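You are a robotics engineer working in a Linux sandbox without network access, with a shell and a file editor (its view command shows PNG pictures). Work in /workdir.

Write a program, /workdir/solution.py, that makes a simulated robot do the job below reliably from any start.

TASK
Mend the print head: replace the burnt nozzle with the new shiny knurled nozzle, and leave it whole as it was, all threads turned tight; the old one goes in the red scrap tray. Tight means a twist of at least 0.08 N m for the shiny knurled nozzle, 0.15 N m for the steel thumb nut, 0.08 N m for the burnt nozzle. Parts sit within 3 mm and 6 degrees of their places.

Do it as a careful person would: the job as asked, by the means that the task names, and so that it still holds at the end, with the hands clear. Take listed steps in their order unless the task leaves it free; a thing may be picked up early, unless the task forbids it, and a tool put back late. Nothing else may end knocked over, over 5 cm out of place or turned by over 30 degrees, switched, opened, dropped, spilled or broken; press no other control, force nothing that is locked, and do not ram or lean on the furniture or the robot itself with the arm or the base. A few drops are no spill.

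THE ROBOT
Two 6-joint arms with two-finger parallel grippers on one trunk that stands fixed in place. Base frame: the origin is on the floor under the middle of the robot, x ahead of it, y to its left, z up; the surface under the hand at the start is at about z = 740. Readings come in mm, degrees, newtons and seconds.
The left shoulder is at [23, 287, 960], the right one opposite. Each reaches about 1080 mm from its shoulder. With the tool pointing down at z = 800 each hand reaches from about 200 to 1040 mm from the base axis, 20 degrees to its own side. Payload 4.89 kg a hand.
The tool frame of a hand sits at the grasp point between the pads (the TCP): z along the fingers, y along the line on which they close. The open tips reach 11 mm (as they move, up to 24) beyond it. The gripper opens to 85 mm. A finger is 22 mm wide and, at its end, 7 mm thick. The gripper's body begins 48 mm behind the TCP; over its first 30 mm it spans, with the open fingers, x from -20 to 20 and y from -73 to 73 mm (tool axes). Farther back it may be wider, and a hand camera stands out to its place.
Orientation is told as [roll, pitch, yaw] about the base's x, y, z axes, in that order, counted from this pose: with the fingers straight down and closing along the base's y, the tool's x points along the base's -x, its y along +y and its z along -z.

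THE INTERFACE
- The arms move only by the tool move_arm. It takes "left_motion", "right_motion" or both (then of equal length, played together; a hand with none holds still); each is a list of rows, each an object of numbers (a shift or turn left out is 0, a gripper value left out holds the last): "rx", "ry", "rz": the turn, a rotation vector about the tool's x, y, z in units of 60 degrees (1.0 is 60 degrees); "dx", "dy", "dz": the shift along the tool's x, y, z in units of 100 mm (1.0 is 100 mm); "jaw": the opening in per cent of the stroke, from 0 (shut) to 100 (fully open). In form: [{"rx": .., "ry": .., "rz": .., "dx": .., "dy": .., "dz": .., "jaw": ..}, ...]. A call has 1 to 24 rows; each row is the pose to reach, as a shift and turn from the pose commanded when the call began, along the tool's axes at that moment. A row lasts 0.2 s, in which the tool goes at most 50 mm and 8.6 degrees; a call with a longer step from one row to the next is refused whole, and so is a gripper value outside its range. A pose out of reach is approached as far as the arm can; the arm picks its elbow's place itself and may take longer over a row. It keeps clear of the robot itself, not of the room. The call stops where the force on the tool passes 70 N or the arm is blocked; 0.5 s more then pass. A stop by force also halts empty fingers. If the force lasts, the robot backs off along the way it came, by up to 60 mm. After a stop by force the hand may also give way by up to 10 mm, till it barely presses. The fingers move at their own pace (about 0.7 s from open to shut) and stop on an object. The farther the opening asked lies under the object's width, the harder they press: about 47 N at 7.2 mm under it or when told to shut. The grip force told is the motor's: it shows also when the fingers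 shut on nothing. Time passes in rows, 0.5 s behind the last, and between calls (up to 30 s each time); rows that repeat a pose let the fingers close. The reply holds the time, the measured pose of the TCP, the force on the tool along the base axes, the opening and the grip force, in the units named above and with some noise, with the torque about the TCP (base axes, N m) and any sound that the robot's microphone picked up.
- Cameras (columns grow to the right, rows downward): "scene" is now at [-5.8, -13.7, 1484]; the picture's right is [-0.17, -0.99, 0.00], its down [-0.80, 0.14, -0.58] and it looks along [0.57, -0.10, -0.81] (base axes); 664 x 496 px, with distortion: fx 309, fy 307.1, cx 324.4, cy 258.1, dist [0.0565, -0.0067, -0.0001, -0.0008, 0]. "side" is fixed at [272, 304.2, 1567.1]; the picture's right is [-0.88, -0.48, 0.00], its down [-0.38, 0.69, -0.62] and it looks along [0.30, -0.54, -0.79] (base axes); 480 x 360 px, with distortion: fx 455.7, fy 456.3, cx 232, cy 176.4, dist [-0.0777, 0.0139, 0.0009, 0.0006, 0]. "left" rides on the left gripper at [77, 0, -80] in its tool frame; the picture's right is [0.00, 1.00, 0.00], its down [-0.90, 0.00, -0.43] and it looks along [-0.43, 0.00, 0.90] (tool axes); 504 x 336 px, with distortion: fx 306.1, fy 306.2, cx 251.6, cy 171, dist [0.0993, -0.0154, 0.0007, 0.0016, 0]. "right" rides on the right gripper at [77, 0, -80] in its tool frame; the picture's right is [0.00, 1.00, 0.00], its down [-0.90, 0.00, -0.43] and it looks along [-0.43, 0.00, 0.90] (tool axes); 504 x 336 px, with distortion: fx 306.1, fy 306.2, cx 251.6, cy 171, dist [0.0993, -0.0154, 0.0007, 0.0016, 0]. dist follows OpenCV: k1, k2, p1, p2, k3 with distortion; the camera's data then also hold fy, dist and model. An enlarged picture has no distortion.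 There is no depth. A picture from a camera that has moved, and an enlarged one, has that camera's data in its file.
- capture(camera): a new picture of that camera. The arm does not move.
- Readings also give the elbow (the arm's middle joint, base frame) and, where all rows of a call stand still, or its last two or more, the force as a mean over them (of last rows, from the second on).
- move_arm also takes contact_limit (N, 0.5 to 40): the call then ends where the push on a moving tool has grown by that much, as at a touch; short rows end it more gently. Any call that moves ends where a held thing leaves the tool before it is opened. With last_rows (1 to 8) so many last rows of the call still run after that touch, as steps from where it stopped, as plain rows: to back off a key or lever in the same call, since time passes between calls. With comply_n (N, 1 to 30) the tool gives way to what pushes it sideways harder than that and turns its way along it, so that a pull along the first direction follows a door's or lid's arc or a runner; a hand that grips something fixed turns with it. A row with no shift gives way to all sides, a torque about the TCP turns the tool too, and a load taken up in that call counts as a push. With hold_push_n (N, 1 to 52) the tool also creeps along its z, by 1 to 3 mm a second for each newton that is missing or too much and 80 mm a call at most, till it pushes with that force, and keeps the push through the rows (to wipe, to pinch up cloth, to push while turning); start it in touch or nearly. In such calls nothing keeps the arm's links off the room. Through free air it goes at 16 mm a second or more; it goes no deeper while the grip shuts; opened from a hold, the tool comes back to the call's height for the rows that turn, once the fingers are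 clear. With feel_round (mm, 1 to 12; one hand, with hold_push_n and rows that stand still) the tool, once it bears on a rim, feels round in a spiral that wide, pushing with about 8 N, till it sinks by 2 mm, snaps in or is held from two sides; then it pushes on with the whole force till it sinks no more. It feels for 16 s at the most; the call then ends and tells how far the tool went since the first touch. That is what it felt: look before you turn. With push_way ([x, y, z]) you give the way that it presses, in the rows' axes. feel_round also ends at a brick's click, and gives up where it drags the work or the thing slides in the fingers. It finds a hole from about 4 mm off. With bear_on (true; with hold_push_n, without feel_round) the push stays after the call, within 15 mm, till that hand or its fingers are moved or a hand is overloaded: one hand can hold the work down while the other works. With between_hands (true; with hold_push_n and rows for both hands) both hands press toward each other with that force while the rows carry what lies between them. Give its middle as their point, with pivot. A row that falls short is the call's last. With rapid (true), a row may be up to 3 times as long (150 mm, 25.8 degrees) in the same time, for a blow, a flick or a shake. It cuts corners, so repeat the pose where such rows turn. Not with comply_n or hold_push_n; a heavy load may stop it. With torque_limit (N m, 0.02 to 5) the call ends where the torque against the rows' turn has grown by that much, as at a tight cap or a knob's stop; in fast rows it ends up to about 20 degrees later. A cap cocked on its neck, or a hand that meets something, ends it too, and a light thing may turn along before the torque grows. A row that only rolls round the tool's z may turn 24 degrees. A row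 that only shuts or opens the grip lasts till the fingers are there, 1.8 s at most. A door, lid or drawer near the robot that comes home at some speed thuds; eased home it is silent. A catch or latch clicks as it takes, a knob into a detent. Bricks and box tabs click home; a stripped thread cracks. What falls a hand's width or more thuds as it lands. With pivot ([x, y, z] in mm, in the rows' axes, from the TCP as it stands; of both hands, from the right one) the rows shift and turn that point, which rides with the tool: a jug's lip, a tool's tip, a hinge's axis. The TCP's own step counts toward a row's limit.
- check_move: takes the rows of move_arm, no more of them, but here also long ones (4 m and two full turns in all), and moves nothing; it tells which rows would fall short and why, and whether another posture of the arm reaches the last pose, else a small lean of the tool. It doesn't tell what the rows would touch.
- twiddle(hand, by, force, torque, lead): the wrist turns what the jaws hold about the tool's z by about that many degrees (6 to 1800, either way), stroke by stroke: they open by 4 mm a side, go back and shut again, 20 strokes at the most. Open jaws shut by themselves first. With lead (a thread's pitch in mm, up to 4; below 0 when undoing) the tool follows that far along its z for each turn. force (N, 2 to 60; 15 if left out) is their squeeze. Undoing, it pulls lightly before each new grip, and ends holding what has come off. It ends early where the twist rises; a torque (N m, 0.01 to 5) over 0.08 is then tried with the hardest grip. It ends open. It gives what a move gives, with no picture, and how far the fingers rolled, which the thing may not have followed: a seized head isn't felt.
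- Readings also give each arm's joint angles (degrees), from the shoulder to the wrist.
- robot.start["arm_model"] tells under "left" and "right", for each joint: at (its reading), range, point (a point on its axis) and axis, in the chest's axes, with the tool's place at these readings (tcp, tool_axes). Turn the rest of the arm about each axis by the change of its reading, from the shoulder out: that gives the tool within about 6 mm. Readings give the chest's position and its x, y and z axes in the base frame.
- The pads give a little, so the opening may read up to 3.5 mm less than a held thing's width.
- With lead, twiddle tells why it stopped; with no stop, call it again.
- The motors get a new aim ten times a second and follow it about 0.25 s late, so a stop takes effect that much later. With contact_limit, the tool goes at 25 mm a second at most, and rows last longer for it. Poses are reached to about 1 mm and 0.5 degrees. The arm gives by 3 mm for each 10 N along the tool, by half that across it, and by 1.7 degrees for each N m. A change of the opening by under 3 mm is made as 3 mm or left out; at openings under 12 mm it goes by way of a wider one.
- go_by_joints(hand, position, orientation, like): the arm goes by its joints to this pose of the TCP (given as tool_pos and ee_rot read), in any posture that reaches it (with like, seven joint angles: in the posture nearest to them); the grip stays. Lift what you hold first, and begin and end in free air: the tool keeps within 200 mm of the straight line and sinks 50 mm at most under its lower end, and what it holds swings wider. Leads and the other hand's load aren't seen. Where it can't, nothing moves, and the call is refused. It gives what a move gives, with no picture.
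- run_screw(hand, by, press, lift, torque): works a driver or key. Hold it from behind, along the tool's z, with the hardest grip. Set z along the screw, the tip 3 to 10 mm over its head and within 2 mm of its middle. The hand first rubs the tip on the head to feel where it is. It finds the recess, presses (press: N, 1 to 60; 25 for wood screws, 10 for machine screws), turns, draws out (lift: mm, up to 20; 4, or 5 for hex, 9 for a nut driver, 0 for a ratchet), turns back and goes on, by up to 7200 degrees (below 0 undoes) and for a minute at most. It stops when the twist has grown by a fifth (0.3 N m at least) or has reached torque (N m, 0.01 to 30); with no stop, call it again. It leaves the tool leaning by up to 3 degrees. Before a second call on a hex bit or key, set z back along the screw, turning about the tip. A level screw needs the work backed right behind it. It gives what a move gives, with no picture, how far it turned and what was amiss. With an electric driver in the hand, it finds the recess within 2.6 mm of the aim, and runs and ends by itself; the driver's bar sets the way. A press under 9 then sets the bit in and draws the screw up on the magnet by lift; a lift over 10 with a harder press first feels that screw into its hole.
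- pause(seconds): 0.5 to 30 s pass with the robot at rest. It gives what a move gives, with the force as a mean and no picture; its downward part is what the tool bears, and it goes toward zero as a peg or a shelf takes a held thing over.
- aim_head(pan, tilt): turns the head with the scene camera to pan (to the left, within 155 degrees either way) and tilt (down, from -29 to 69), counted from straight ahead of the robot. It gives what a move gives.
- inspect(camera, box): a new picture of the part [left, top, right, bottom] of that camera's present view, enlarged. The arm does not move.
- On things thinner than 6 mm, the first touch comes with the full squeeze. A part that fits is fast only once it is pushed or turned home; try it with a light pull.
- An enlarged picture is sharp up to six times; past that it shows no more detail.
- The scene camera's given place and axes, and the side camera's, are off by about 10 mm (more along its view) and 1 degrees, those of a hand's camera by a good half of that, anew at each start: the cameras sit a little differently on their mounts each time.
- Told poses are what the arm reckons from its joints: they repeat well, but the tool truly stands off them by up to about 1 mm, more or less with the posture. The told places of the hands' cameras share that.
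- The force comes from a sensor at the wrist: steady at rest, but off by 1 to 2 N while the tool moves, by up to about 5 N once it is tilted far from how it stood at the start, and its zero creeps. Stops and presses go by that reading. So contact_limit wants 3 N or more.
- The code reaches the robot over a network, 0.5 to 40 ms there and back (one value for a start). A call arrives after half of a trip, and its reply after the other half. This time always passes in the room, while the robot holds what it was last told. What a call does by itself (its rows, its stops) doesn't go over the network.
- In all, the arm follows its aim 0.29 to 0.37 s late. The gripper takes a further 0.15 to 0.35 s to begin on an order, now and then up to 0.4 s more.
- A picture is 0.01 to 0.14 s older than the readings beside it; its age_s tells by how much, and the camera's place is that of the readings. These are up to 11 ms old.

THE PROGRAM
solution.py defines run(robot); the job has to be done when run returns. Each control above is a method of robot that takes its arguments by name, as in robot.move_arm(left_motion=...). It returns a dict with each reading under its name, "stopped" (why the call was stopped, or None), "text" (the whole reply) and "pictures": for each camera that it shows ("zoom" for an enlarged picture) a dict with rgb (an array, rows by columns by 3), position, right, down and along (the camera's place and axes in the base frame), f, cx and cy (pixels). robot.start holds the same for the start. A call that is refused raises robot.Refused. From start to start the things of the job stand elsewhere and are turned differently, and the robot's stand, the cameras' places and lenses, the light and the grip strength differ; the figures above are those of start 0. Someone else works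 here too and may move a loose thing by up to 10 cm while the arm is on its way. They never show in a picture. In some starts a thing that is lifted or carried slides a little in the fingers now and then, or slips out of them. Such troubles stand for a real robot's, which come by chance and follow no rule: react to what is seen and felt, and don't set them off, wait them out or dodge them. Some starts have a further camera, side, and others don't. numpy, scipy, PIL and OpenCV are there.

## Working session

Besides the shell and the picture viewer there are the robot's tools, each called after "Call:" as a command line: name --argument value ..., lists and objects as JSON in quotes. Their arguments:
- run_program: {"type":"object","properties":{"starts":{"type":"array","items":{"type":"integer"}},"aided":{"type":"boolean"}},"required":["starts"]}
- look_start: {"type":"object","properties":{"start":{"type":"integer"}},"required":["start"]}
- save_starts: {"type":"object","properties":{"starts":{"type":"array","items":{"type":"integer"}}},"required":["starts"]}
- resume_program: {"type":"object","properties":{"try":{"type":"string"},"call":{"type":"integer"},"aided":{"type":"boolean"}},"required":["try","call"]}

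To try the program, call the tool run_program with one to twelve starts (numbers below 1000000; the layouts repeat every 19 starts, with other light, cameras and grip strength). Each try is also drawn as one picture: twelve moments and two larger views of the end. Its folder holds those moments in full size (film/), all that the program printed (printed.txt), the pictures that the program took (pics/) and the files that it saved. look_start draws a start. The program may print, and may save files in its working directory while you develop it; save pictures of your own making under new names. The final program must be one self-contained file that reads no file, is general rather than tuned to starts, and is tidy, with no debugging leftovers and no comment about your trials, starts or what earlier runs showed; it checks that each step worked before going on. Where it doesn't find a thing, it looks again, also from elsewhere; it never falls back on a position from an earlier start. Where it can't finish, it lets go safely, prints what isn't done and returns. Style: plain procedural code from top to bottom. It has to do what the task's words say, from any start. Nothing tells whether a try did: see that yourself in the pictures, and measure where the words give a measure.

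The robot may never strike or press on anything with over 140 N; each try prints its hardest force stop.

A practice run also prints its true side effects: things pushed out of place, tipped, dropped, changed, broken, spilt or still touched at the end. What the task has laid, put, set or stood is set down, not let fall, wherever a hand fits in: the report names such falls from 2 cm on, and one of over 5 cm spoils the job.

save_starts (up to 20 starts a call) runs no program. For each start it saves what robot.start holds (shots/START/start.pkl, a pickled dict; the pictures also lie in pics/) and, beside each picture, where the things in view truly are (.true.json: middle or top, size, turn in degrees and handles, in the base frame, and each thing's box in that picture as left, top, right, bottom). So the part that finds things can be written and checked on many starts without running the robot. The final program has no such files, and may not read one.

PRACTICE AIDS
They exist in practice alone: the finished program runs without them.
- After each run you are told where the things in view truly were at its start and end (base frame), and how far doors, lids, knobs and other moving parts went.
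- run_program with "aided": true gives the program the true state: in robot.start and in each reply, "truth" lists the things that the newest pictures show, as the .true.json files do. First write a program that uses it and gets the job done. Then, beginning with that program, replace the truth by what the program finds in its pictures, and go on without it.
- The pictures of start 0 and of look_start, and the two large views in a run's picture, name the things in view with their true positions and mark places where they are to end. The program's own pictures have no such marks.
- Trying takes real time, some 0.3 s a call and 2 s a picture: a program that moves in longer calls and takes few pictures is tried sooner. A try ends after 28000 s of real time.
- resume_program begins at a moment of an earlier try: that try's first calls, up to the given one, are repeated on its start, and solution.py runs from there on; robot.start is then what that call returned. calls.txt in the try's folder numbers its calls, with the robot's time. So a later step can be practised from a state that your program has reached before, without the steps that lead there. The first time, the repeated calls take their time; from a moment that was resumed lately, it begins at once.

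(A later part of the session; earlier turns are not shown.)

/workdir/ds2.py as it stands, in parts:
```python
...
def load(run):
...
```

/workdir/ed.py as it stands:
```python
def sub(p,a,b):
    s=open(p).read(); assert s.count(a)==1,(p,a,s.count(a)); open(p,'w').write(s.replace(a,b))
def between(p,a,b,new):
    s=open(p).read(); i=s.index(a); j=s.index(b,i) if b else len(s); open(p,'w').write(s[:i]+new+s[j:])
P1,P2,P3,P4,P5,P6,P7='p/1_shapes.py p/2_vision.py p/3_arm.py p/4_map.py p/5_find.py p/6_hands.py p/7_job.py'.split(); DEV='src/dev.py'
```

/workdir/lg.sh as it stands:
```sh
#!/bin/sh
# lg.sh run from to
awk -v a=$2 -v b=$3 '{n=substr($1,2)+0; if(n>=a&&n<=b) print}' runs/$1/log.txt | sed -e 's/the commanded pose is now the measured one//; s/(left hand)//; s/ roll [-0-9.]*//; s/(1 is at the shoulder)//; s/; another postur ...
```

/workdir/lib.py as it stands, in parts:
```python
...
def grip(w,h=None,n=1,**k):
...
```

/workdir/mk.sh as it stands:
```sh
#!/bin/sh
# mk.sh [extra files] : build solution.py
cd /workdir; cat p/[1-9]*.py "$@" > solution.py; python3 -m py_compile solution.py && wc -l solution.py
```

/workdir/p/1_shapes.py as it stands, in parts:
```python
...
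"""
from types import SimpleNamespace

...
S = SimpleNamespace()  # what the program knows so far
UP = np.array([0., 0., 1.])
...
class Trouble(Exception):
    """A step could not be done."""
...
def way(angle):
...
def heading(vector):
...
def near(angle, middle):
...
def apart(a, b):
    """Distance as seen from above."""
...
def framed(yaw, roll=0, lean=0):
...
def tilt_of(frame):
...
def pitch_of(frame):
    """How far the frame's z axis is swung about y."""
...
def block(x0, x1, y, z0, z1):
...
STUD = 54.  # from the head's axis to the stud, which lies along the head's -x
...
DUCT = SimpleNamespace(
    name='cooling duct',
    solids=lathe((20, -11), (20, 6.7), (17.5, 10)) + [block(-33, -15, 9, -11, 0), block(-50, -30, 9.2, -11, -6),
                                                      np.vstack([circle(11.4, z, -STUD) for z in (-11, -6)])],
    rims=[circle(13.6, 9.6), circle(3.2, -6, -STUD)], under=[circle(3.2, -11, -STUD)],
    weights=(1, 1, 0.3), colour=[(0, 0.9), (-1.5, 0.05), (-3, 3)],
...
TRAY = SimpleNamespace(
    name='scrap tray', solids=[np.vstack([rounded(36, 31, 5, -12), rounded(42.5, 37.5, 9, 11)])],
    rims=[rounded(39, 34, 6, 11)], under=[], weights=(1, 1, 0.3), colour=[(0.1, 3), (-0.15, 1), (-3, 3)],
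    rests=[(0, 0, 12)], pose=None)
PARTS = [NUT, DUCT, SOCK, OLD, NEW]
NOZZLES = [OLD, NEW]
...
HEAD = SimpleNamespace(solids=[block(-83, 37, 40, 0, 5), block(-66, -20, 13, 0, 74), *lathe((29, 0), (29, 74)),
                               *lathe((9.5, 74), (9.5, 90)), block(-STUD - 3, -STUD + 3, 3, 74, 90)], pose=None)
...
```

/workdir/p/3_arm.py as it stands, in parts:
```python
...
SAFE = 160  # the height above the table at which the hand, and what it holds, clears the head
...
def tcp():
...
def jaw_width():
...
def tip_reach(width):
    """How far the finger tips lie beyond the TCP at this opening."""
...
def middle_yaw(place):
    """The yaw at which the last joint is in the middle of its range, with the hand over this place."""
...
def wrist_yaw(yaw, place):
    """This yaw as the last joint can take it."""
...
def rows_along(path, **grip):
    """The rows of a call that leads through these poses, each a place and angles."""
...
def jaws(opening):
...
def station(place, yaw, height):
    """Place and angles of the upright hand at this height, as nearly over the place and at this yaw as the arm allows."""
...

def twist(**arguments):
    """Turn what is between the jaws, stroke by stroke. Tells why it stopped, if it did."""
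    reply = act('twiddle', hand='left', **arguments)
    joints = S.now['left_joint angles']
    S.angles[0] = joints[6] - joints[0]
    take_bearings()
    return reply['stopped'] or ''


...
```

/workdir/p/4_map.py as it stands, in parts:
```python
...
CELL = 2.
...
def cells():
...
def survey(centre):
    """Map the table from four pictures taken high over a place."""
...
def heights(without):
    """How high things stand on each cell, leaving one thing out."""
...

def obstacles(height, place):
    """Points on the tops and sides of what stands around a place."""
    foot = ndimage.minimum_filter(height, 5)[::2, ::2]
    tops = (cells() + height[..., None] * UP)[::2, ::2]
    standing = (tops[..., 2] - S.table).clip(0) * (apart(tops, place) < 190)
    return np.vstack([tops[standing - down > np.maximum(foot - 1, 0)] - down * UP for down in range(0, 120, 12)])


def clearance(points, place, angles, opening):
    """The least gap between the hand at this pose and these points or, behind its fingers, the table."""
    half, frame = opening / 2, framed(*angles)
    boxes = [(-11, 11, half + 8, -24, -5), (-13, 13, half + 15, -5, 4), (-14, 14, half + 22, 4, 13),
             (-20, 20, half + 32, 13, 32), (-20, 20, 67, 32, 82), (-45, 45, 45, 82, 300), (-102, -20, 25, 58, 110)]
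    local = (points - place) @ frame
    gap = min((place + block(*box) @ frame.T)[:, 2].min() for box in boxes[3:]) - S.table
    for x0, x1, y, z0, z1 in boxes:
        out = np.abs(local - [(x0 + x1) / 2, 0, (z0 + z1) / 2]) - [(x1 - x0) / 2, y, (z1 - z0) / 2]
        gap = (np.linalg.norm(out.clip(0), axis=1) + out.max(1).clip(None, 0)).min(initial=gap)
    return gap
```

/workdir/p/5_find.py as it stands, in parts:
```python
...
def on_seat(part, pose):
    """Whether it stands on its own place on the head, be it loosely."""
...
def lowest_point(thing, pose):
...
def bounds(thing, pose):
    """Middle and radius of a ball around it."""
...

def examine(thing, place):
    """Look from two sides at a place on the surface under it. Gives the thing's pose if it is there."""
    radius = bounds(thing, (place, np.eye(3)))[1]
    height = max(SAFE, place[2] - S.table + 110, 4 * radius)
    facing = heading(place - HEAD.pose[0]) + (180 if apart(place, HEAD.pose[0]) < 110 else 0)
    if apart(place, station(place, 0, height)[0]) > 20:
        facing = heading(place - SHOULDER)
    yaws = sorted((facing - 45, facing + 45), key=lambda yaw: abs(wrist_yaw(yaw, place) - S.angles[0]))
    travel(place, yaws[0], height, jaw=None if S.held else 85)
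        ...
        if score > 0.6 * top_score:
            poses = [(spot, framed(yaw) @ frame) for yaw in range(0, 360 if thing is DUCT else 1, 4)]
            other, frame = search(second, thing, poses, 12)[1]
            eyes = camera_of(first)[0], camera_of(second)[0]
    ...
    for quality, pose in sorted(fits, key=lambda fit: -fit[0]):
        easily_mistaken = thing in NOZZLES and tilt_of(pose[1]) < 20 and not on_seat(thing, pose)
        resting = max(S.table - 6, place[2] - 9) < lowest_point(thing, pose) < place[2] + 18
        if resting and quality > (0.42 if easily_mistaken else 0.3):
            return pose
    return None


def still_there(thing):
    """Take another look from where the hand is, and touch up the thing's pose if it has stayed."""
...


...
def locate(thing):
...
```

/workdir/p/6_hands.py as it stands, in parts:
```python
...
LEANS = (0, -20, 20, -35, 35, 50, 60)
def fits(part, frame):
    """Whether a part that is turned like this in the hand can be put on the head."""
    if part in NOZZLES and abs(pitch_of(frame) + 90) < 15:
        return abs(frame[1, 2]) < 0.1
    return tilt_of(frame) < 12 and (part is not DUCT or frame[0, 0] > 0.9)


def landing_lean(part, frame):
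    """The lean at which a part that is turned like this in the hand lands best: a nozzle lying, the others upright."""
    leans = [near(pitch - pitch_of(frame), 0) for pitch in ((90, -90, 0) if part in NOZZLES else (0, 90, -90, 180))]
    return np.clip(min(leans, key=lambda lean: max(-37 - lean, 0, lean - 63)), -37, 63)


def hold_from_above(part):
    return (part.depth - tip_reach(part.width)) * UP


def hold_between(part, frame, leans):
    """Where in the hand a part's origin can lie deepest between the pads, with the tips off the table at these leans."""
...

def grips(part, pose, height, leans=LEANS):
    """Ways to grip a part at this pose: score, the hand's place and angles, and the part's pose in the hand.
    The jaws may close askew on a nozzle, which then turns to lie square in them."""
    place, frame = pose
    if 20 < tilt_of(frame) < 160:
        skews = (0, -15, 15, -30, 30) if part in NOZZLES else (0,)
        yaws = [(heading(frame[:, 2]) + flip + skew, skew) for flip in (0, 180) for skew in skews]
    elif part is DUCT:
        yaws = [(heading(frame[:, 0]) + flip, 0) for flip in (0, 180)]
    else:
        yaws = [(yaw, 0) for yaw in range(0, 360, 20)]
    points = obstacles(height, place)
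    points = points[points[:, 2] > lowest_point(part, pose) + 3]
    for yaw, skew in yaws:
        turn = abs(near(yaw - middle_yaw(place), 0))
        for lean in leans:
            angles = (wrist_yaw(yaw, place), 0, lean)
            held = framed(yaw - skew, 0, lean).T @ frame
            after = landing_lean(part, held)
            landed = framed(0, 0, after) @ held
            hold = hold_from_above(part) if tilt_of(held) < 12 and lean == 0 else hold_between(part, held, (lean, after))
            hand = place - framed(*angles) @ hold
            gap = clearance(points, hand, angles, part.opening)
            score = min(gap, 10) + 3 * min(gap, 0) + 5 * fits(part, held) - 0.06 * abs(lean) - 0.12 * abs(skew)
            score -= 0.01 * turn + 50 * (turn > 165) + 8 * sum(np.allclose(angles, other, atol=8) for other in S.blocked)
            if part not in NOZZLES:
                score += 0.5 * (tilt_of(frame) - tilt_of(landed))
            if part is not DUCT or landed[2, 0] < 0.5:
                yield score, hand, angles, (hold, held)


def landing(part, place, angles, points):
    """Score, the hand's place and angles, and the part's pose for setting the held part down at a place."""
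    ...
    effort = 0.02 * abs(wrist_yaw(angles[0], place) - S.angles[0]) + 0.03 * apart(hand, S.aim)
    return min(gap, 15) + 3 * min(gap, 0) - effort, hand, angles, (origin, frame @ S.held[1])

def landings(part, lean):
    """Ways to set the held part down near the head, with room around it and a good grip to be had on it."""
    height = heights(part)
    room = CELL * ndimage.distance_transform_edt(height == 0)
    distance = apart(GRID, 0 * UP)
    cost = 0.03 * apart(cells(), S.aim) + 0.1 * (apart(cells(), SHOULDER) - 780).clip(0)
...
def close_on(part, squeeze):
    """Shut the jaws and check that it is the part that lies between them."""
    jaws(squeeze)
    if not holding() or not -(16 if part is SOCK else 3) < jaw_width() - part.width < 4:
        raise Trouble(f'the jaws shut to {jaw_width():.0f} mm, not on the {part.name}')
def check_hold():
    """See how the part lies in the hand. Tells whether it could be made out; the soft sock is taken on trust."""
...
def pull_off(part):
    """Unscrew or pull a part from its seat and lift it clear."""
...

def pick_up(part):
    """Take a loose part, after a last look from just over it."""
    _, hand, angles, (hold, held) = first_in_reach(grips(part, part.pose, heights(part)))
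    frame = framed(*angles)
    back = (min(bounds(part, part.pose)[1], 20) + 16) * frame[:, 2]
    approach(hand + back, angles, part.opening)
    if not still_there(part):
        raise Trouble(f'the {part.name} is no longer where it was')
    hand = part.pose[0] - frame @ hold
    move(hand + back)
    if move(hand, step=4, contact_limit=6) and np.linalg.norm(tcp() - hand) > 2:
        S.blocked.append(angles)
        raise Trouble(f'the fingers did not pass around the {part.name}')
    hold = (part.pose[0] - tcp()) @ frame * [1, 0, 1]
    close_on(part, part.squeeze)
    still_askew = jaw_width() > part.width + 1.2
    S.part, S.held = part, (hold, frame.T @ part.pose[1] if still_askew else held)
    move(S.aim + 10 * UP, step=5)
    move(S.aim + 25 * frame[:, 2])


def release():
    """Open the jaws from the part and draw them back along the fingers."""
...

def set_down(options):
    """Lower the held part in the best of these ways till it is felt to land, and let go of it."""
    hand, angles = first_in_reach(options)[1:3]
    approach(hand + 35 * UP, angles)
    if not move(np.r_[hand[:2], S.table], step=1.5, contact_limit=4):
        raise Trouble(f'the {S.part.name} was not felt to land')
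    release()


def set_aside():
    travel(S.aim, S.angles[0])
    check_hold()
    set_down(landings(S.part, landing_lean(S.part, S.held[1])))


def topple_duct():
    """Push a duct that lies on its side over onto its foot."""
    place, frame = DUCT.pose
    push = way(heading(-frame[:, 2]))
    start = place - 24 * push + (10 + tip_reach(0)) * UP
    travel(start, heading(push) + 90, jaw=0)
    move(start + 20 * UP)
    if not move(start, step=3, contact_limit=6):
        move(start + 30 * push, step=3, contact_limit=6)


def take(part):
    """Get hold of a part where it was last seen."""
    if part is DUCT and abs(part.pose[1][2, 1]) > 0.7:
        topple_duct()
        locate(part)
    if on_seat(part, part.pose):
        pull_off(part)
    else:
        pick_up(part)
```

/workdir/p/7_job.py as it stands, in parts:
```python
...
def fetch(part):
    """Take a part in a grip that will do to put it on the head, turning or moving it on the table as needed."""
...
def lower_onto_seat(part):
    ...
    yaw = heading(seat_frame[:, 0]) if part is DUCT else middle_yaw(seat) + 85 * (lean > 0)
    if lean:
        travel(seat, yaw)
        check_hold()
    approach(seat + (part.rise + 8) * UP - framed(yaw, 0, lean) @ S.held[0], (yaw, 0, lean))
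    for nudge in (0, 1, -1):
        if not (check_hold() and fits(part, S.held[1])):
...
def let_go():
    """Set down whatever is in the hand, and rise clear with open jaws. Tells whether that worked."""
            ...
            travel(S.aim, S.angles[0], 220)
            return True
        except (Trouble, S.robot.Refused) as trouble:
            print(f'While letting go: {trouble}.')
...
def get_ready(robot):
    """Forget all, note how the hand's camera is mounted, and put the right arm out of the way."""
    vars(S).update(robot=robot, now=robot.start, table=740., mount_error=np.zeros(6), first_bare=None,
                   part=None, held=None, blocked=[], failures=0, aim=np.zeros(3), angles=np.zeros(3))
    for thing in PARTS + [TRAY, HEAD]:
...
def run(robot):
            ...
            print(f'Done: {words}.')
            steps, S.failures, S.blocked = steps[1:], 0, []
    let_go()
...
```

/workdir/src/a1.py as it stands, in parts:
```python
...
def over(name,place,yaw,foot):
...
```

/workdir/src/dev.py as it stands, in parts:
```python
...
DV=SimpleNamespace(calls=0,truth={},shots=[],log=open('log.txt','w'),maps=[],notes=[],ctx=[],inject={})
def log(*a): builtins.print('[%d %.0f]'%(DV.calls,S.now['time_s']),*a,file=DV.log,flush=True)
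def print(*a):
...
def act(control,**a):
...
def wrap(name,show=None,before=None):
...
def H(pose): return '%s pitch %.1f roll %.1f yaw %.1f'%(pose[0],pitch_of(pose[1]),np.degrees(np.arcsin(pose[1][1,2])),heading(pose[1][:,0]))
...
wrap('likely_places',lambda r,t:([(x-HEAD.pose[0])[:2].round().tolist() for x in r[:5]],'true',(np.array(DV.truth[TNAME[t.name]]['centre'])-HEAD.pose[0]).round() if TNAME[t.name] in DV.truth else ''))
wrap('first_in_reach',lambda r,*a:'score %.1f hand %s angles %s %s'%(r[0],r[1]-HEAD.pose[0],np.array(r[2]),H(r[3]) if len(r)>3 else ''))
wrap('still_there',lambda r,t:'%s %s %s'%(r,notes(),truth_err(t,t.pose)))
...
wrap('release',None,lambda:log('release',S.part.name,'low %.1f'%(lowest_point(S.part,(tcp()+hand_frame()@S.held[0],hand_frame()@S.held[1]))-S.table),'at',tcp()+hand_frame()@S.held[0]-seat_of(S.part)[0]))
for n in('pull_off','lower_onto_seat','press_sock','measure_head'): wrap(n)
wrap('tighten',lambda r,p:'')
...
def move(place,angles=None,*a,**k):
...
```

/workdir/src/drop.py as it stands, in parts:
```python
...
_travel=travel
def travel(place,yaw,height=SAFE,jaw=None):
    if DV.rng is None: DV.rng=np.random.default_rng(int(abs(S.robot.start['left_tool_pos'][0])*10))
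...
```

```bash
cd /workdir && cp -r p p_bak25 && cat > e4.py <<'EOF'
from ed import *
between(P3,"def travel","def twist",'''def over(place):
    """The point from which the leaning hand comes down to a place."""
    return np.r_[place[:2], min(place[2] + 50, S.table + SAFE)]


def travel(place, yaw, height=SAFE, jaw=None):
    """Rise clear of the table and go over a place, with the hand upright. A held part is not turned over the head."""
    if S.aim[2] < S.table + SAFE - 3 or abs(S.angles[2]) > 8:
        move(over(S.aim))
        move(*station(S.aim, S.angles[0], SAFE))
    goal, angles = station(place, yaw, height)
    if S.part and apart(goal, HEAD.pose[0]) < STUD + 5:
        move(S.aim, angles)
    elif S.part and apart(S.aim, HEAD.pose[0]) < STUD + 5:
        move(goal)
    move(goal, angles, jaw)


def approach(place, angles, jaw=None):
    """Travel over a place and come down to it at these angles. Tells whether the way was free."""
    travel(place, angles[0], jaw=jaw)
    angles = [wrist_yaw(angles[0], place), *angles[1:]]
    return not (move(over(place), angles, contact_limit=15) or move(place, contact_limit=15))


def first_in_reach(options):
    """The best option that the arm can approach; each begins with its score and the hand's place and angles."""
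    for option in sorted(options, key=lambda option: -option[0]):
        place, angles = option[1], [wrist_yaw(option[2][0], option[1]), *option[2][1:]]
        above = over(place + 38 * framed(*angles)[:, 2] + 20 * UP)
        path = np.linspace(np.r_[S.aim, S.angles], np.r_[station(place, angles[0], SAFE)], 6)[1:]
        path = [*path, np.r_[above, angles], np.r_[place, angles]]
        if 'fall short' not in act('check_move', left_motion=rows_along(path))['text']:
            return option
    raise Trouble('the place is out of reach')


''')
sub(P4,'''    """The least gap between the hand at this pose and these points or, behind its fingers, the table."""''','''    """The least gap between the hand at this pose and these points. The table counts only where it is very near."""''')
sub(P4,"    gap = min((place + block(*box) @ frame.T)[:, 2].min() for box in boxes[3:]) - S.table\n","    gap = 6 * min((place + block(*box) @ frame.T)[:, 2].min() - S.table for box in boxes[3:])\n")
sub(P4,'''def obstacles(height, place):''','''def room_around(height):
    """How far each cell lies from the nearest thing."""
    return CELL * ndimage.distance_transform_edt(height == 0)


def obstacles(height, place):''')
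# plausibility
sub(P5,'''def examine(thing, place):''','''def plausible(thing, pose):
    """Whether it rests on its seat, on top of the head, or on the table, plate or tray and outside the head's body."""
    x, y, _ = (pose[0] - HEAD.pose[0]) @ HEAD.pose[1]
    level = lowest_point(thing, pose) - S.table
    if np.hypot(x, y) < 33 or (-70 < x < 0 and abs(y) < 17):
        return on_seat(thing, pose) or 71 < level < 98
    return -6 < level < 10 and not (thing in NOZZLES and tilt_of(pose[1]) < 20 and level > 6.5)


def examine(thing, place):''')
between(P5,"        easily_mistaken =","def still_there",'''        easily_mistaken = thing in NOZZLES and not on_seat(thing, pose)
        if quality > (0.5 if not plausible(thing, pose) else 0.4 if easily_mistaken else 0.3):
            return pose
    return None


''')
sub(P5," and not (thing in NOZZLES and tilt_of(pose[1]) < 20 and level > 6.5)","")
sub(P6,"""        return abs(frame[1, 2]) < 0.1
""","""        return True
""")
between(P6,"def landing_lean","def hold_from_above",'''def landing_lean(part, frame):
    """The lean at which a part that is turned like this in the hand lands best: a nozzle lying, the others upright.
    The duct, which will not stay on its side, is brought so near to upright that it tips onto its foot."""
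    if part is DUCT:
        return np.clip(-pitch_of(frame), -37, 75)
    leans = [near(pitch - pitch_of(frame), 0) for pitch in ((90, -90, 0) if part in NOZZLES else (0, 90, -90, 180))]
    return np.clip(min(leans, key=lambda lean: max(-37 - lean, 0, lean - 63)), -37, 63)


''')
between(P6,"def grips","def landing(",'''def grips(part, pose, height, leans=LEANS):
    """Ways to grip a part at this pose: score, the hand's place and angles, the part's pose in it, and its clearance."""
    place, frame = pose
    if part is DUCT or 20 < tilt_of(frame) < 160:
        yaws = [heading(frame[:, 1 if part is DUCT else 2]) + 90 * (part is DUCT) + flip for flip in (0, 180)]
    else:
        yaws = range(0, 360, 20)
    points = obstacles(height, place)
    points = points[points[:, 2] > lowest_point(part, pose) + 3]
    for yaw in yaws:
        turn = abs(near(yaw - middle_yaw(place), 0))
        for lean in leans:
            angles = (wrist_yaw(yaw, place), 0, lean)
            held = framed(*angles).T @ frame
            after = landing_lean(part, held)
            landed = framed(0, 0, after) @ held
            upright = tilt_of(held) < 12 and lean == 0
            hold = hold_from_above(part) if upright else hold_between(part, held, (lean, after))
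            hand = place - framed(*angles) @ hold
            gap = clearance(points, hand, angles, part.opening)
            score = min(gap, 10) + 10 * min(gap, 0) + 5 * fits(part, held) - 0.06 * abs(lean)
            score -= 0.01 * turn + 50 * (turn > 165) + 8 * sum(np.allclose(angles, tried, atol=8) for tried in S.tried)
            if part not in NOZZLES:
                score += 0.5 * (tilt_of(frame) - tilt_of(landed))
            if part is not DUCT or landed[2, 0] < 0.5:
                yield score, hand, angles, (hold, held), gap


''')
sub(P6,"    return min(gap, 15) + 3 * min(gap, 0) - effort,","    return 2 * min(gap, 15) + 10 * min(gap, 0) - effort,")
sub(P6,"    room = CELL * ndimage.distance_transform_edt(height == 0)\n    distance =","    room = room_around(height)\n    distance =")
sub(P6,"< jaw_width() - part.width < 4:","< jaw_width() - part.width < 4.5:")
between(P6,"def pick_up","def release",'''def pick_up(part):
    """Take a loose part, after a last look from just over it."""
    _, hand, angles, (hold, held), _ = first_in_reach(grips(part, part.pose, heights(part)))
    S.tried.append(angles)
    frame = framed(*angles)
    back = (min(bounds(part, part.pose)[1], 20) + 16) * frame[:, 2]
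    if not approach(hand + back, angles, part.opening):
        raise Trouble(f'something is in the way to the {part.name}')
    if not still_there(part):
        raise Trouble(f'the {part.name} is no longer where it was')
    hand = part.pose[0] - frame @ hold
    move(hand + back)
    if move(hand, step=4, contact_limit=6) and np.linalg.norm(tcp() - hand) > 2:
        raise Trouble(f'the fingers did not pass around the {part.name}')
    hold = (part.pose[0] - tcp()) @ frame * [1, 0, 1]
    close_on(part, part.squeeze)
    S.part, S.held, S.tried = part, (hold, held), []
    move(S.aim + 10 * UP, step=5)
    move(S.aim + 25 * frame[:, 2])


''')
between(P6,"def set_down","def set_aside",'''def set_down(options):
    """Lower the held part in the best of these ways till it is felt to land, and let go of it."""
    for _ in range(4):
        hand, angles = first_in_reach(options)[1:3]
        if approach(hand + 35 * UP, angles):
            move(np.r_[hand[:2], S.table], step=1.5, contact_limit=4)
        if tcp()[2] < hand[2] + 12:
            break
        options = [each for each in options if apart(each[1], hand) > 40 or abs(near(each[2][0] - angles[0], 0)) > 50]
    release()


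''')
sub(P6,"    set_down(landings(S.part, landing_lean(S.part, S.held[1])))","    set_down(list(landings(S.part, landing_lean(S.part, S.held[1]))))")
between(P6,"def topple_duct",None,'''def topple_duct():
    """Tip a duct that lies on its side onto its foot, with a brisk push against its upper rim."""
    place, frame = DUCT.pose
    push = way(heading(-frame[:, 2]))
    start = place - 32 * push + (13 + tip_reach(0)) * UP
    if approach(start + 15 * UP, (heading(push) + 90, 0, 0), 0) and not move(start, step=3, contact_limit=6):
        move(start + 32 * push)


def drag_clear(part):
    """Put the finger tips on a part that is hemmed in and draw it toward more room; one that can roll, mostly lengthwise."""
    (place, frame), height = part.pose, heights(part)
    allowed = apart(cells(), place) < 35
    if 20 < tilt_of(frame) < 160:
        allowed &= np.abs((cells() - place) @ way(heading(frame[:, 2]) + 90)) < 12
    goal = cells()[allowed][room_around(height)[allowed].argmax()]
    top = np.r_[place[:2], (place + np.vstack(part.solids[-5:-2] if part in NOZZLES else part.solids) @ frame.T)[:, 2].max()]
    points, options = obstacles(height, place), []
    for yaw in range(-150, 151, 30):
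        for lean in (0, -20, 20, 35):
            angles = (middle_yaw(place) + yaw, 0, lean)
            hand = top + framed(*angles) @ [-9 * np.sign(lean), 0, tip_reach(0)]
            options.append((min(clearance(points, hand, angles, 0), 5) - 0.05 * abs(lean) - 0.002 * abs(yaw), hand, angles))
    _, hand, angles = first_in_reach(options)
    if approach(hand + 15 * UP, angles, 0):
        move(hand - 6 * UP, step=1.5, contact_limit=4)
        move(S.aim - 1.2 * UP)
        move(S.aim + (goal - place) * [1, 1, 0], step=3, contact_limit=15)


def take(part):
    """Get hold of a part where it was last seen, after making it lie so that the fingers can pass around it."""
    if on_seat(part, part.pose):
        return pull_off(part)
    for _ in range(3):
        if part is DUCT and abs(part.pose[1][2, 1]) > 0.7:
            topple_duct()
        elif max(grips(part, part.pose, heights(part)), key=lambda grip: grip[0])[4] < 0:
            drag_clear(part)
        else:
            break
        locate(part)
    pick_up(part)


''')
between(P7,"    if lean:\n        travel(seat, yaw)","    for nudge",'''    travel(seat + 70 * (lean > 0) * way(yaw), yaw)
    if lean:
        check_hold()
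        move(S.aim, S.angles + [0, 0, lean])
    above = seat + (part.rise + 8) * UP - framed(*S.angles) @ S.held[0]
    move(np.r_[above[:2], S.aim[2]])
    move(above)
''')
sub(P7,"blocked=[]","tried=[]")
sub(P7,"steps, S.failures, S.blocked = steps[1:], 0, []","steps, S.failures = steps[1:], 0")
sub(DEV,"for n in('pull_off',","wrap('drag_clear',lambda r,p:'F %s'%S.now['left_contact_force']); wrap('topple_duct',lambda r:'')\nfor n in('pull_off',")
EOF
python3 e4.py && cat > mkres.py <<'EOF'
# mkres.py run call step[,step...] : build a solution that resumes there.  step = put_on:DUCT, take:DUCT ...
import sys,subprocess
from ds2 import *
run,call,steps=sys.argv[1],int(sys.argv[2]),sys.argv[3].split(',')
D=load(run); s=[s for s in D['shots'] if s['call']<=call][-1]; s0=D['shots'][0]
m=[m for m in D['maps']][0]
poses={}
for sh in D['shots']:
    if sh['call']<=call and 'examine' in sh['tag'] and sh['fits']:
        n,q,p=max(sh['fits'],key=lambda f:f[1])
        if q>0.33: poses[n]=(p[0].tolist(),p[1].tolist())
src='''
def run(robot):
    DV.truth={t['name']:t for t in robot.start.get('truth') or []}; DV.truth0=dict(DV.truth)
    globals()['park_right_arm']=lambda:None
    if 'left_tool_pos' not in robot.start: robot.start=robot.pause(seconds=0.5)
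    get_ready(robot)
    j=S.now['left_joint angles']
    if abs(S.angles[2])<5: S.angles[0]=near(S.angles[0],j[6]-j[0])
    S.mount_error=np.array(%r); HEAD.pose=(np.array(%r),np.array(%r)); S.table=HEAD.pose[0][2]
    known=%r
    for t in PARTS+[TRAY]:
        if t.name in known: t.pose=tuple(np.array(x) for x in known[t.name])
    try:
        jaws(60); survey(HEAD.pose[0])
        for f,p in %r:
            S.failures=1
            while S.failures<5:
                try: globals()[f](globals()[p]); log('>>> Done',f,p); break
                except Trouble as e: print(f,p,e); S.failures+=1; let_go()
    except Exception: traceback.print_exc(); traceback.print_exc(file=DV.log)
    pickle.dump(dict(shots=DV.shots,maps=DV.maps,truth0=DV.truth0),open('data.pkl','wb'))
def get(p): locate(p); fetch(p); check_hold(); set_aside()
'''%(s['err'].tolist(),s['head'][0].tolist(),s['head'][1].tolist(),poses,[tuple(x.split(':')) for x in steps])
open('src/res.py','w').write(src); print(subprocess.getoutput('./mk.sh src/dev.py src/res.py'),list(poses))
EOF
python3 mkres.py 025_start35 227 get:NEW; sed -n '225,229p' runs/025_start35/calls.txt | cut -c1-150
```

```text
1369 solution.py ['thumb nut', 'cooling duct', 'silicone sock', 'scrap tray', 'burnt nozzle', 'new nozzle']
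225 731.1 s inspect
226 735.3 s move_arm
227 735.4 s inspect
228 736.4 s check_move
229 739.9 s move_arm
```

Call:
resume_program --try "025_start35" --call 227 --aided true

```text
start 35: the program ran to its end; ended at 1653 s after 515 calls; force stops 0; side effects: none; picture: runs/026_start35/film.png
truly, at the start (base frame, mm): cooling duct middle [515.0, -10.0, 824.0], turned -90.0 degrees; shiny knurled nozzle middle [481.0, -113.0, 747.0], turned -7.0 degrees; silicone sock middle [515.0, 13.0, 831.0], turned -90.0 degrees; steel thumb nut middle [515.0, -41.0, 826.0], turned -90.0 degrees; burnt nozzle middle [515.0, 13.0, 831.0], turned -90.0 degrees; red scrap tray top [384.0, 21.0, 744.0], turned 5.0 degrees; sun gear middle [442.0, -230.0, 776.0], turned -90.0 degrees; ring gear middle [560.0, -240.0, 746.0], turned -90.0 degrees; hand crank middle [440.0, -327.0, 757.0], turned -94.0 degrees; planet gear middle [373.0, -195.0, 751.0], turned -90.0 degrees; planet gear middle [373.0, -270.0, 751.0], turned -79.0 degrees; nozzle stand middle [400.0, -95.0, 752.0], turned -90.0 degrees; planet gear middle [373.0, -345.0, 751.0], turned -68.0 degrees; scrap tray middle [384.0, 21.0, 752.0], turned 5.0 degrees; gearbox base middle [555.0, -426.0, 769.0], turned -90.0 degrees; print head leaflet middle [808.0, -66.0, 873.0], turned -90.0 degrees
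truly, at the end (base frame, mm): 
[216] get NEW the new nozzle is not in sight
[313] get NEW the new nozzle is not in sight
[414] get NEW the new nozzle is not in sight
[513] get NEW the new nozzle is not in sight
```

```bash
cd /workdir && ./lg.sh 026_start35 0 130 170 | head -50; timeout 100 python3 vs.py 026_start35:15 026_start35:30 026_start35:45 026_start35:60 026_start35:75 026_start35:90 026_start35:105 026_start35:120
```

```text
[10 749] survey [0.1 -0.22 5.44]
[15 760] examine:new nozzle [86. 41. 0.] -> None q[0.39 0.37 0.27] 
[23 773] survey [0.1 -0.22 5.44]
[23 773] likely_places:new nozzle ([[86.0, 46.0], [-140.0, -204.0], [-74.0, -236.0], [-102.0, -102.0], [-128.0, -98.0]], 'true', array([87., 41., 8.]))
[28 784] examine:new nozzle [86. 46. 0.] -> [89.62 45.05 11.25] tilt 87.6 az 59 yaw 117.6 q[0.40 0.31 0.26] err [0.42 0.61 3.28] tt 90
[29 784] first_in_reach score 4.9 hand [89.62 45.05 42.74] angles [38.23 0. 0. ] 
[34 803] move_arm stopped in row 16 : touch F [-0.1, 0.1, 1.6] M 0.02 w 0.0 z 778.4
[36 807] drag_clear:new nozzle F [-0.2, -0.5, 0.3]
[42 819] examine:new nozzle [87. 41. 4.] -> [90.93 46.23 11.75] tilt 85.6 az 58 yaw 121.8 q[0.41 0.36 0.29] err [0.7 -0.18 4.62] tt 90
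[43 819] first_in_reach score 4.9 hand [90.93 46.23 43.41] angles [38.37 0. 0. ] 
[50 841] drag_clear:new nozzle F [-0.2, 0.0, 0.8]
[56 852] examine:new nozzle [89. 43. 4.] -> None q[0.37 0.34 0.31] 
[64 865] survey [0.1 -0.22 5.44]
[64 865] likely_places:new nozzle ([[90.0, 52.0], [-140.0, -204.0], [-100.0, -106.0], [-128.0, -122.0], [194.0, 54.0]], 'true', array([89., 46., 7.]))
[69 876] examine:new nozzle [90. 52. 0.] -> None q[0.40 0.36 0.33] 
[71 880] examine:new nozzle [-140. -204. 0.] -> None q[] 
[73 882] examine:new nozzle [-100. -106. 0.] -> None q[] 
[75 884] examine:new nozzle [-128. -122. 0.] -> None q[] 
[77 887] examine:new nozzle [0. 0. 80.] -> None q[] 
[80 894] examine:new nozzle [0. -30. 80.] -> None q[] 
[82 896] examine:new nozzle [0. -54. 80.] -> None q[] 
[84 899] examine:new nozzle [35. -60. 5.] -> None q[] 
[86 901] examine:new nozzle [-35. -60. 5.] -> None q[] 
[88 904] examine:new nozzle [35. 10. 5.] -> None q[] 
[92 912] examine:new nozzle [-35. 10. 5.] -> None q[0.19 0.21 0.21] 
[94 916] examine:new nozzle [-131. 8. 6.] -> None q[] 
[102 929] survey [0.1 -0.22 5.44]
[102 929] likely_places:new nozzle ([[38.0, 60.0], [88.0, 48.0], [-10.0, 62.0], [-122.0, 62.0], [-14.0, 134.0]], 'true', array([89., 46., 7.]))
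[105 936] examine:new nozzle [38. 60. 0.] -> None q[] 
[109 942] examine:new nozzle [88. 48. 0.] -> [91.74 49.08 10.94] tilt 84.5 az 57 yaw 92.0 q[0.43 0.36 0.29] err [0.46 -0.3 3.73] tt 90
[110 942] first_in_reach score 4.9 hand [91.74 49.08 42.67] angles [-51.36 0. 0. ] 
[114 957] move_arm stopped in row 15 : touch F [-0.1, 0.3, 1.6] M 0.02 w 0.0 z 778.5
[116 962] drag_clear:new nozzle F [-0.8, -0.4, 0.5]
[122 970] examine:new nozzle [89. 46. 3.] -> None q[0.37 0.30 0.30] 
[130 983] survey [0.1 -0.22 5.44]
[130 983] likely_places:new nozzle ([[94.0, 50.0], [-140.0, -204.0], [-80.0, -242.0], [-124.0, -96.0], [-114.0, -126.0]], 'true', array([89., 46., 7.]))
```

View /workdir/m.png

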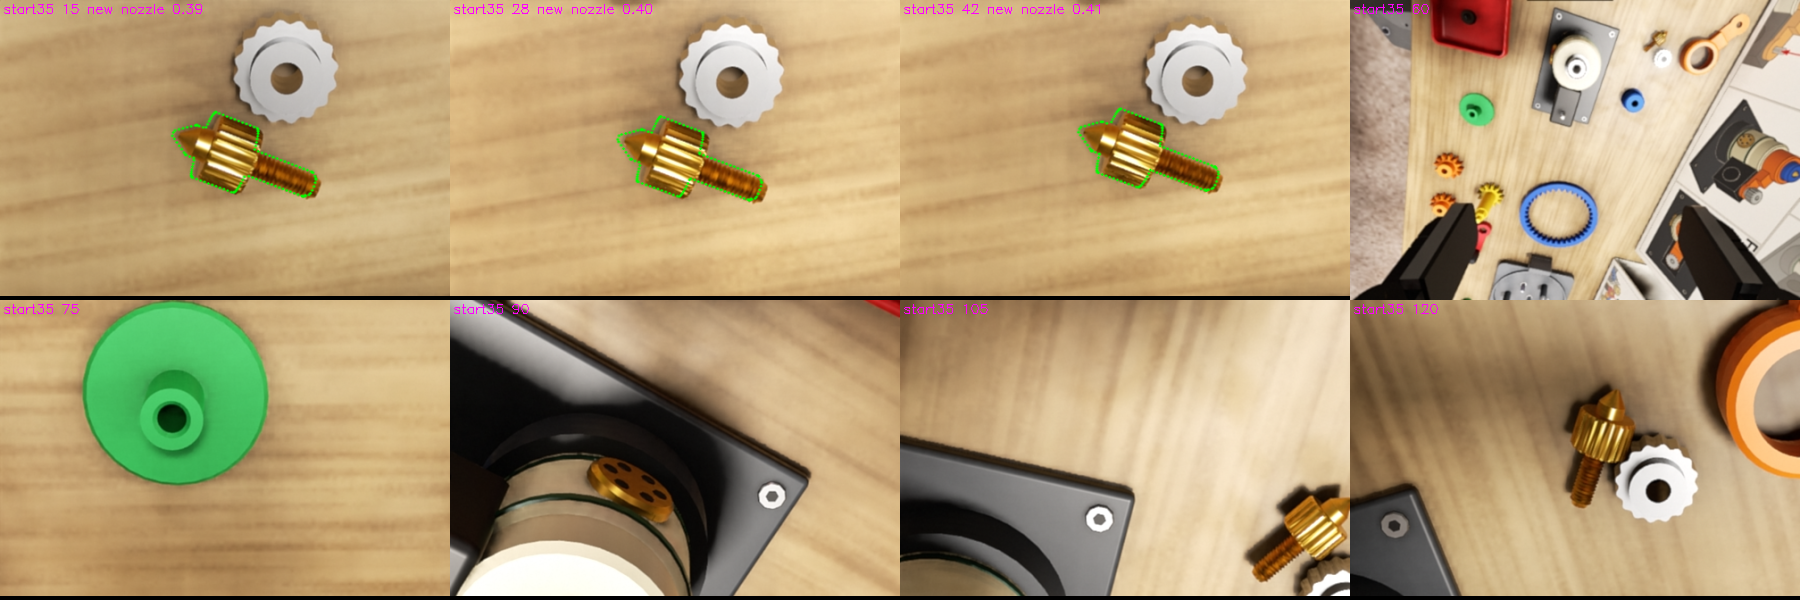

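```bash
cd /workdir && cat > e5.py <<'EOF'
from ed import *
sub(P5,"""        easily_mistaken = thing in NOZZLES and not on_seat(thing, pose)
        if quality > (0.5 if not plausible(thing, pose) else 0.4 if easily_mistaken else 0.3):""","""        easily_mistaken = thing in NOZZLES and tilt_of(pose[1]) < 20 and not on_seat(thing, pose)
        if quality > (0.5 if not plausible(thing, pose) else 0.42 if easily_mistaken else 0.3):""")
sub(P6,"""    if part in NOZZLES and abs(pitch_of(frame) + 90) < 15:
        return True
""","""    if part in NOZZLES and abs(pitch_of(frame) + 90) < 15:
        return abs(frame[1, 2]) < 0.1
""")
between(P6,"def grips","            after = landing_lean",'''def grips(part, pose, height, leans=LEANS):
    """Ways to grip a part at this pose: score, the hand's place and angles, the part's pose in it, and its clearance.
    The jaws may close askew on a nozzle, which then mostly turns to lie square in them."""
    place, frame = pose
    if part is DUCT:
        yaws = [(heading(frame[:, 1]) + side, 0) for side in (-90, 90)]
    elif 20 < tilt_of(frame) < 160:
        skews = (0, -15, 15, -30, 30) if part in NOZZLES else (0,)
        yaws = [(heading(frame[:, 2]) + flip + skew, skew) for flip in (0, 180) for skew in skews]
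    else:
        yaws = [(yaw, 0) for yaw in range(0, 360, 20)]
    points = obstacles(height, place)
    points = points[points[:, 2] > lowest_point(part, pose) + 3]
    for yaw, skew in yaws:
        turn = abs(near(yaw - middle_yaw(place), 0))
        for lean in leans:
            angles = (wrist_yaw(yaw, place), 0, lean)
            held = framed(yaw - skew, 0, lean).T @ frame
''')
sub(P6,"5 * fits(part, held) - 0.06 * abs(lean)\n","5 * fits(part, held) - 0.06 * abs(lean) - 0.25 * abs(skew)\n")
sub(P6,"""    S.part, S.held, S.tried = part, (hold, held), []
""","""    if jaw_width() > part.width + 1.2:  # it has not turned square
        held = frame.T @ part.pose[1]
    S.part, S.held, S.tried = part, (hold, held), []
""")
between(P6,"def drag_clear","def take(",'''def push_clear(part):
    """Push a part that is hemmed in toward more room, with the shut fingers."""
    (place, frame), height = part.pose, heights(part)
    room, points, options = room_around(height), obstacles(height, place), []
    for angle in range(0, 360, 20):
        push = way(angle)
        behind = (np.vstack(part.solids) @ frame.T @ -push).max() + 3
        gain = np.mean([min(room.flat[apart(cells(), place + far * push).argmin()], 25) for far in (15, 30)])
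        for turn, lean, level in itertools.product((0, 90, 180, 270), (0, -20, 20), (3, 8)):
            angles = (wrist_yaw(angle + turn, place), 0, lean)
            tips = np.r_[place[:2], S.table + level + abs(lean) / 5] - (behind + (8 if turn % 180 else 12)) * push
            hand = tips + tip_reach(0) * framed(*angles)[:, 2]
            gap = min(clearance(points, hand + far * push, angles, 0) for far in (0, 15, 30))
            effort = 0.1 * abs(lean) + 0.3 * level + 50 * (abs(angles[0] - middle_yaw(place)) > 165)
            options.append((gain + 10 * min(gap, 1.5) - effort, hand, angles, push))
    _, hand, angles, push = first_in_reach(options)
    if approach(hand + 35 * UP, angles, 0) and not move(hand, step=3, contact_limit=5):
        move(hand + 33 * push, step=3, contact_limit=6)
        move(S.aim - 3 * push)


''')
sub(P6,"drag_clear(part)\n        else","push_clear(part)\n        else")
sub(P1,"from types import","import itertools\nfrom types import")
sub(DEV,"wrap('drag_clear'","wrap('push_clear'")
sub(DEV,"H(r[3]) if len(r)>3 else ''","(H(r[3])+' gap %.1f'%r[4] if len(r)>4 else r[3]) if len(r)>3 else ''")
sub('mkres.py',"    known=%r\n","    known=%r; S.mount={k:np.array(v) for k,v in %r.items()}\n")
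sub('mkres.py',",poses,[tuple",",poses,mount,[tuple")
sub('mkres.py',"poses={}\n","poses={}\nmount={k:(s0['pic'][k]@s0['R']).tolist() for k in('right','down','along')}; mount['position']=((s0['pic']['position']-s0['tcp'])@s0['R']).tolist()\n")
sub('mkres.py',"S.failures<5","S.failures<3")
EOF
python3 e5.py && python3 mkres.py 025_start35 227 get:NEW
```

```text
1376 solution.py ['thumb nut', 'cooling duct', 'silicone sock', 'scrap tray', 'burnt nozzle', 'new nozzle']
```

Call:
resume_program --try "025_start35" --call 227 --aided true

```text
start 35: the program ran to its end; ended at 834 s after 51 calls; force stops 0; side effects: none; picture: runs/027_start35/film.png
truly, at the start (base frame, mm): cooling duct middle [515.0, -10.0, 824.0], turned -90.0 degrees; shiny knurled nozzle middle [481.0, -113.0, 747.0], turned -7.0 degrees; silicone sock middle [515.0, 13.0, 831.0], turned -90.0 degrees; steel thumb nut middle [515.0, -41.0, 826.0], turned -90.0 degrees; burnt nozzle middle [515.0, 13.0, 831.0], turned -90.0 degrees; red scrap tray top [384.0, 21.0, 744.0], turned 5.0 degrees; sun gear middle [442.0, -230.0, 776.0], turned -90.0 degrees; ring gear middle [560.0, -240.0, 746.0], turned -90.0 degrees; hand crank middle [440.0, -327.0, 757.0], turned -94.0 degrees; planet gear middle [373.0, -195.0, 751.0], turned -90.0 degrees; planet gear middle [373.0, -270.0, 751.0], turned -79.0 degrees; nozzle stand middle [400.0, -95.0, 752.0], turned -90.0 degrees; planet gear middle [373.0, -345.0, 751.0], turned -68.0 degrees; scrap tray middle [384.0, 21.0, 752.0], turned 5.0 degrees; gearbox base middle [555.0, -426.0, 769.0], turned -90.0 degrees; print head leaflet middle [808.0, -66.0, 873.0], turned -90.0 degrees
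truly, at the end (base frame, mm): cooling duct middle [674.0, 75.0, 750.0], turned 56.0 degrees; shiny knurled nozzle middle [579.0, 93.0, 747.0], turned -90.0 degrees; silicone sock middle [605.0, -17.0, 752.0], turned 118.0 degrees; steel thumb nut middle [620.0, 43.0, 747.0], turned -159.0 degrees; burnt nozzle middle [384.0, 21.0, 761.0], turned -102.0 degrees; red scrap tray top [384.0, 21.0, 744.0], turned 5.0 degrees; scrap tray middle [384.0, 21.0, 752.0], turned 5.0 degrees; print head leaflet middle [808.0, -66.0, 873.0], turned -90.0 degrees; nozzle stand middle [400.0, -95.0, 752.0], turned -90.0 degrees; ring gear middle [560.0, -240.0, 746.0], turned -90.0 degrees; skate bearing middle [370.0, -583.0, 755.0], turned -90.0 degrees; skate bearing middle [370.0, -529.0, 755.0], turned -90.0 degrees; brass thumb nut middle [445.0, -565.0, 748.0], turned 90.0 degrees; sun gear middle [442.0, -230.0, 776.0], turned -90.0 degrees; brass thumb nut middle [445.0, -625.0, 748.0], turned 90.0 degrees; shaft cap middle [440.0, -500.0, 747.0], turned 90.0 degrees
```

```bash
cd /workdir && ./lg.sh 027_start35 0 130 170 | head -30
```

```text
[10 749] survey [0.1 -0.22 5.4 ]
[15 761] examine:new nozzle [86. 41. 0.] -> [88.5 44.96 7.21] tilt 88.3 az 58 yaw 137.4 q[0.55 0.36 0.29] err [-0.72 0.53 -0.72] tt 90
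[16 761] first_in_reach score 34.6 hand [108.86 62.04 26.9 ] angles [-140. 0. 0.] [-0.77 -0.64 0. ]
[22 784] push_clear:new nozzle F [-0.3, -0.4, 0.4]
[28 793] examine:new nozzle [86. 41. -0.] -> [66.29 30.19 8.23] tilt 88.7 az 83 yaw 53.6 q[0.58 0.37 0.41] err [-0.19 0.16 1.34] tt 90
[29 793] first_in_reach score 4.8 hand [68.03 34.61 25.88] angles [-111.53 0. 0. ] [4.75 0. -17.65] pitch -88.7 yaw 150.1 gap 4.5
[33 804] still_there:new nozzle True q[0.74] err [-0.22 0.84 1.34] tt 90
[38 812] pick_up:new nozzle [4.84 -0. -17.17] pitch -88.7 yaw 150.1 w 14.8 q[] err [-0.73 -0.5 0.94] tt 90
[39 812] check_hold True [4.84 0. -17.17] pitch -92.4 yaw 16.9 w 14.8 gf 56 q[0.69 0.68] err [-0.74 -0.44 1.21] tt 90
[43 816] check_hold True [4.84 0. -17.17] pitch -92.0 yaw 20.0 w 14.8 gf 55 q[0.67 0.67] err [-0.96 -0.4 1.08] tt 90
[44 816] first_in_reach score 67.0 hand [72.25 80. 24.72] angles [180. 0. 1.96] 
[49 832] move_arm stopped in row 5 : touch F [0.3, -0.2, 1.4] M 0.0 w 14.8 z 766.0
[49 832] release new nozzle low 1.1 at [68.16 80.01 -86.03]
[51 834] >>> Done get NEW
```

```bash
cd /workdir && python3 mkres.py 025_start37 598 get:DUCT
```

```text
1376 solution.py ['thumb nut', 'cooling duct', 'silicone sock', 'scrap tray', 'burnt nozzle', 'new nozzle']
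```

Call:
resume_program --try "025_start37" --call 598 --aided true

```text
start 37: the program ran to its end; ended at 1622 s after 87 calls; force stops 0; side effects: none; picture: runs/028_start37/film.png
truly, at the start (base frame, mm): cooling duct middle [465.0, -10.0, 824.0], turned -90.0 degrees; shiny knurled nozzle middle [411.0, 123.0, 747.0], turned 65.0 degrees; silicone sock middle [465.0, 13.0, 831.0], turned -90.0 degrees; steel thumb nut middle [465.0, -41.0, 826.0], turned -90.0 degrees; burnt nozzle middle [465.0, 13.0, 831.0], turned -90.0 degrees; red scrap tray top [345.0, 80.0, 744.0], turned -90.0 degrees; ring gear middle [510.0, -240.0, 746.0], turned -90.0 degrees; sun gear middle [392.0, -230.0, 776.0], turned -90.0 degrees; print head leaflet middle [756.0, -73.0, 873.0], turned -87.0 degrees; hand crank middle [390.0, -327.0, 757.0], turned -94.0 degrees; planet gear middle [323.0, -195.0, 751.0], turned -90.0 degrees; nozzle stand middle [350.0, -95.0, 752.0], turned -90.0 degrees; planet gear middle [323.0, -270.0, 751.0], turned -79.0 degrees; gearbox base middle [505.0, -426.0, 769.0], turned -90.0 degrees; planet gear middle [323.0, -345.0, 751.0], turned -68.0 degrees
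truly, at the end (base frame, mm): cooling duct middle [575.0, 54.0, 750.0], turned 30.0 degrees; shiny knurled nozzle middle [465.0, 13.0, 831.0], turned 48.0 degrees; silicone sock middle [465.0, 13.0, 831.0], turned -57.0 degrees; steel thumb nut middle [522.0, -43.0, 747.0], turned 79.0 degrees; burnt nozzle middle [357.0, 57.0, 756.0], turned -126.0 degrees; red scrap tray top [342.0, 82.0, 744.0], turned -89.0 degrees; scrap tray middle [342.0, 82.0, 752.0], turned -89.0 degrees; print head leaflet middle [756.0, -73.0, 873.0], turned -87.0 degrees; nozzle stand middle [350.0, -95.0, 752.0], turned -90.0 degrees; ring gear middle [510.0, -240.0, 746.0], turned -90.0 degrees; sun gear middle [392.0, -230.0, 776.0], turned -90.0 degrees; planet gear middle [323.0, -195.0, 751.0], turned -90.0 degrees; brass thumb nut middle [395.0, -565.0, 748.0], turned 90.0 degrees; skate bearing middle [320.0, -583.0, 755.0], turned -90.0 degrees; skate bearing middle [320.0, -529.0, 755.0], turned -90.0 degrees; brass thumb nut middle [395.0, -625.0, 748.0], turned 90.0 degrees
```

```bash
cd /workdir && ./lg.sh 028_start37 0 200 150 | head -30; python3 mkres.py 025_start32 108 get:DUCT
```

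```text
[10 1461] survey [0.06 -0.2 5.35]
[14 1474] examine:duct [162. -7. -1.] -> [138.91 -8.34 18.4 ] tilt 90.2 az -85 yaw -175.5 q[0.08 0.33] err [0.65 0.71 -6.6 ] tt 90
[20 1492] topple_duct 
[24 1498] examine:duct [161. -6. -2.] -> None q[] 
[32 1517] survey [0.06 -0.2 5.35]
[32 1517] likely_places:duct ([[116.0, 32.0], [-46.0, 10.0], [-124.0, -110.0], [-144.0, -210.0], [68.0, -234.0]], 'true', array([138., 29., 10.]))
[36 1527] examine:duct [116. 32. 0.] -> [115.64 28.9 12.03] tilt 0.8 az 1 yaw -179.6 q[0.58 0.39] err [0.51 -0.19 1.5 ] tt 0
[37 1527] first_in_reach score 9.0 hand [117.64 28.92 26.3 ] angles [0.37 0. 20. ] [3. 0. -14.1] pitch -19.2 yaw 180.0 gap 11.4
[41 1537] still_there:duct True q[0.64] err [0.51 -0.36 1.5 ] tt 0
[46 1546] pick_up:duct [2.38 0. -13.79] pitch -19.2 yaw 180.0 w 40.0 q[] err [0.07 -0.18 1.3 ] tt 0
[50 1549] check_hold True [2.38 0. -13.79] pitch -21.8 yaw 179.3 w 40.0 gf 45 q[0.44 0.45] err [0.21 -0.75 2.49] tt 20
[51 1549] first_in_reach score 100.0 hand [92.51 31.45 24.89] angles [30. 0. 21.78] 
[56 1565] move_arm stopped in row 4 : touch F [-1.0, 0.4, 2.6] M 0.02 w 40.0 z 766.2
[56 1565] release duct low 1.0 at [90.55 30.09 -72.8 ]
[64 1580] examine:duct [110. 41. 1.] -> [90.18 29.93 11.83] tilt 0.8 az 18 yaw -149.9 q[0.57 0.36] err [0.99 0.09 1.33] tt 0
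[65 1580] first_in_reach score 14.1 hand [90.18 29.93 28.93] angles [-149.85 0. 0. ] [-0. -0. -17.1] pitch -0.7 yaw 0.0 gap 13.4
[69 1592] still_there:duct True q[0.63] err [0.91 -0.06 1.33] tt 0
[74 1600] pick_up:duct [0.23 0. -17.17] pitch -0.7 yaw 0.0 w 40.0 q[] err [-0.05 0.19 1.43] tt 0
[75 1600] check_hold True [0.23 0. -17.17] pitch -2.1 yaw -0.0 w 40.0 gf 44 q[0.60 0.60] err [-0.02 0.19 0.91] tt 0
[79 1605] check_hold True [0.23 0. -17.17] pitch -1.3 yaw 0.1 w 40.0 gf 44 q[0.58 0.59] err [-0.31 0.06 1.23] tt 0
[80 1605] first_in_reach score 75.2 hand [89.87 29.93 28.3 ] angles [210. 0. 1.25] 
[85 1619] move_arm stopped in row 5 : touch F [-0.6, -0.4, 1.8] M 0.0 w 40.0 z 769.9
[85 1619] release duct low 0.9 at [90.59 29.64 -72.57]
[87 1622] >>> Done get DUCT
1376 solution.py ['thumb nut', 'cooling duct']
```

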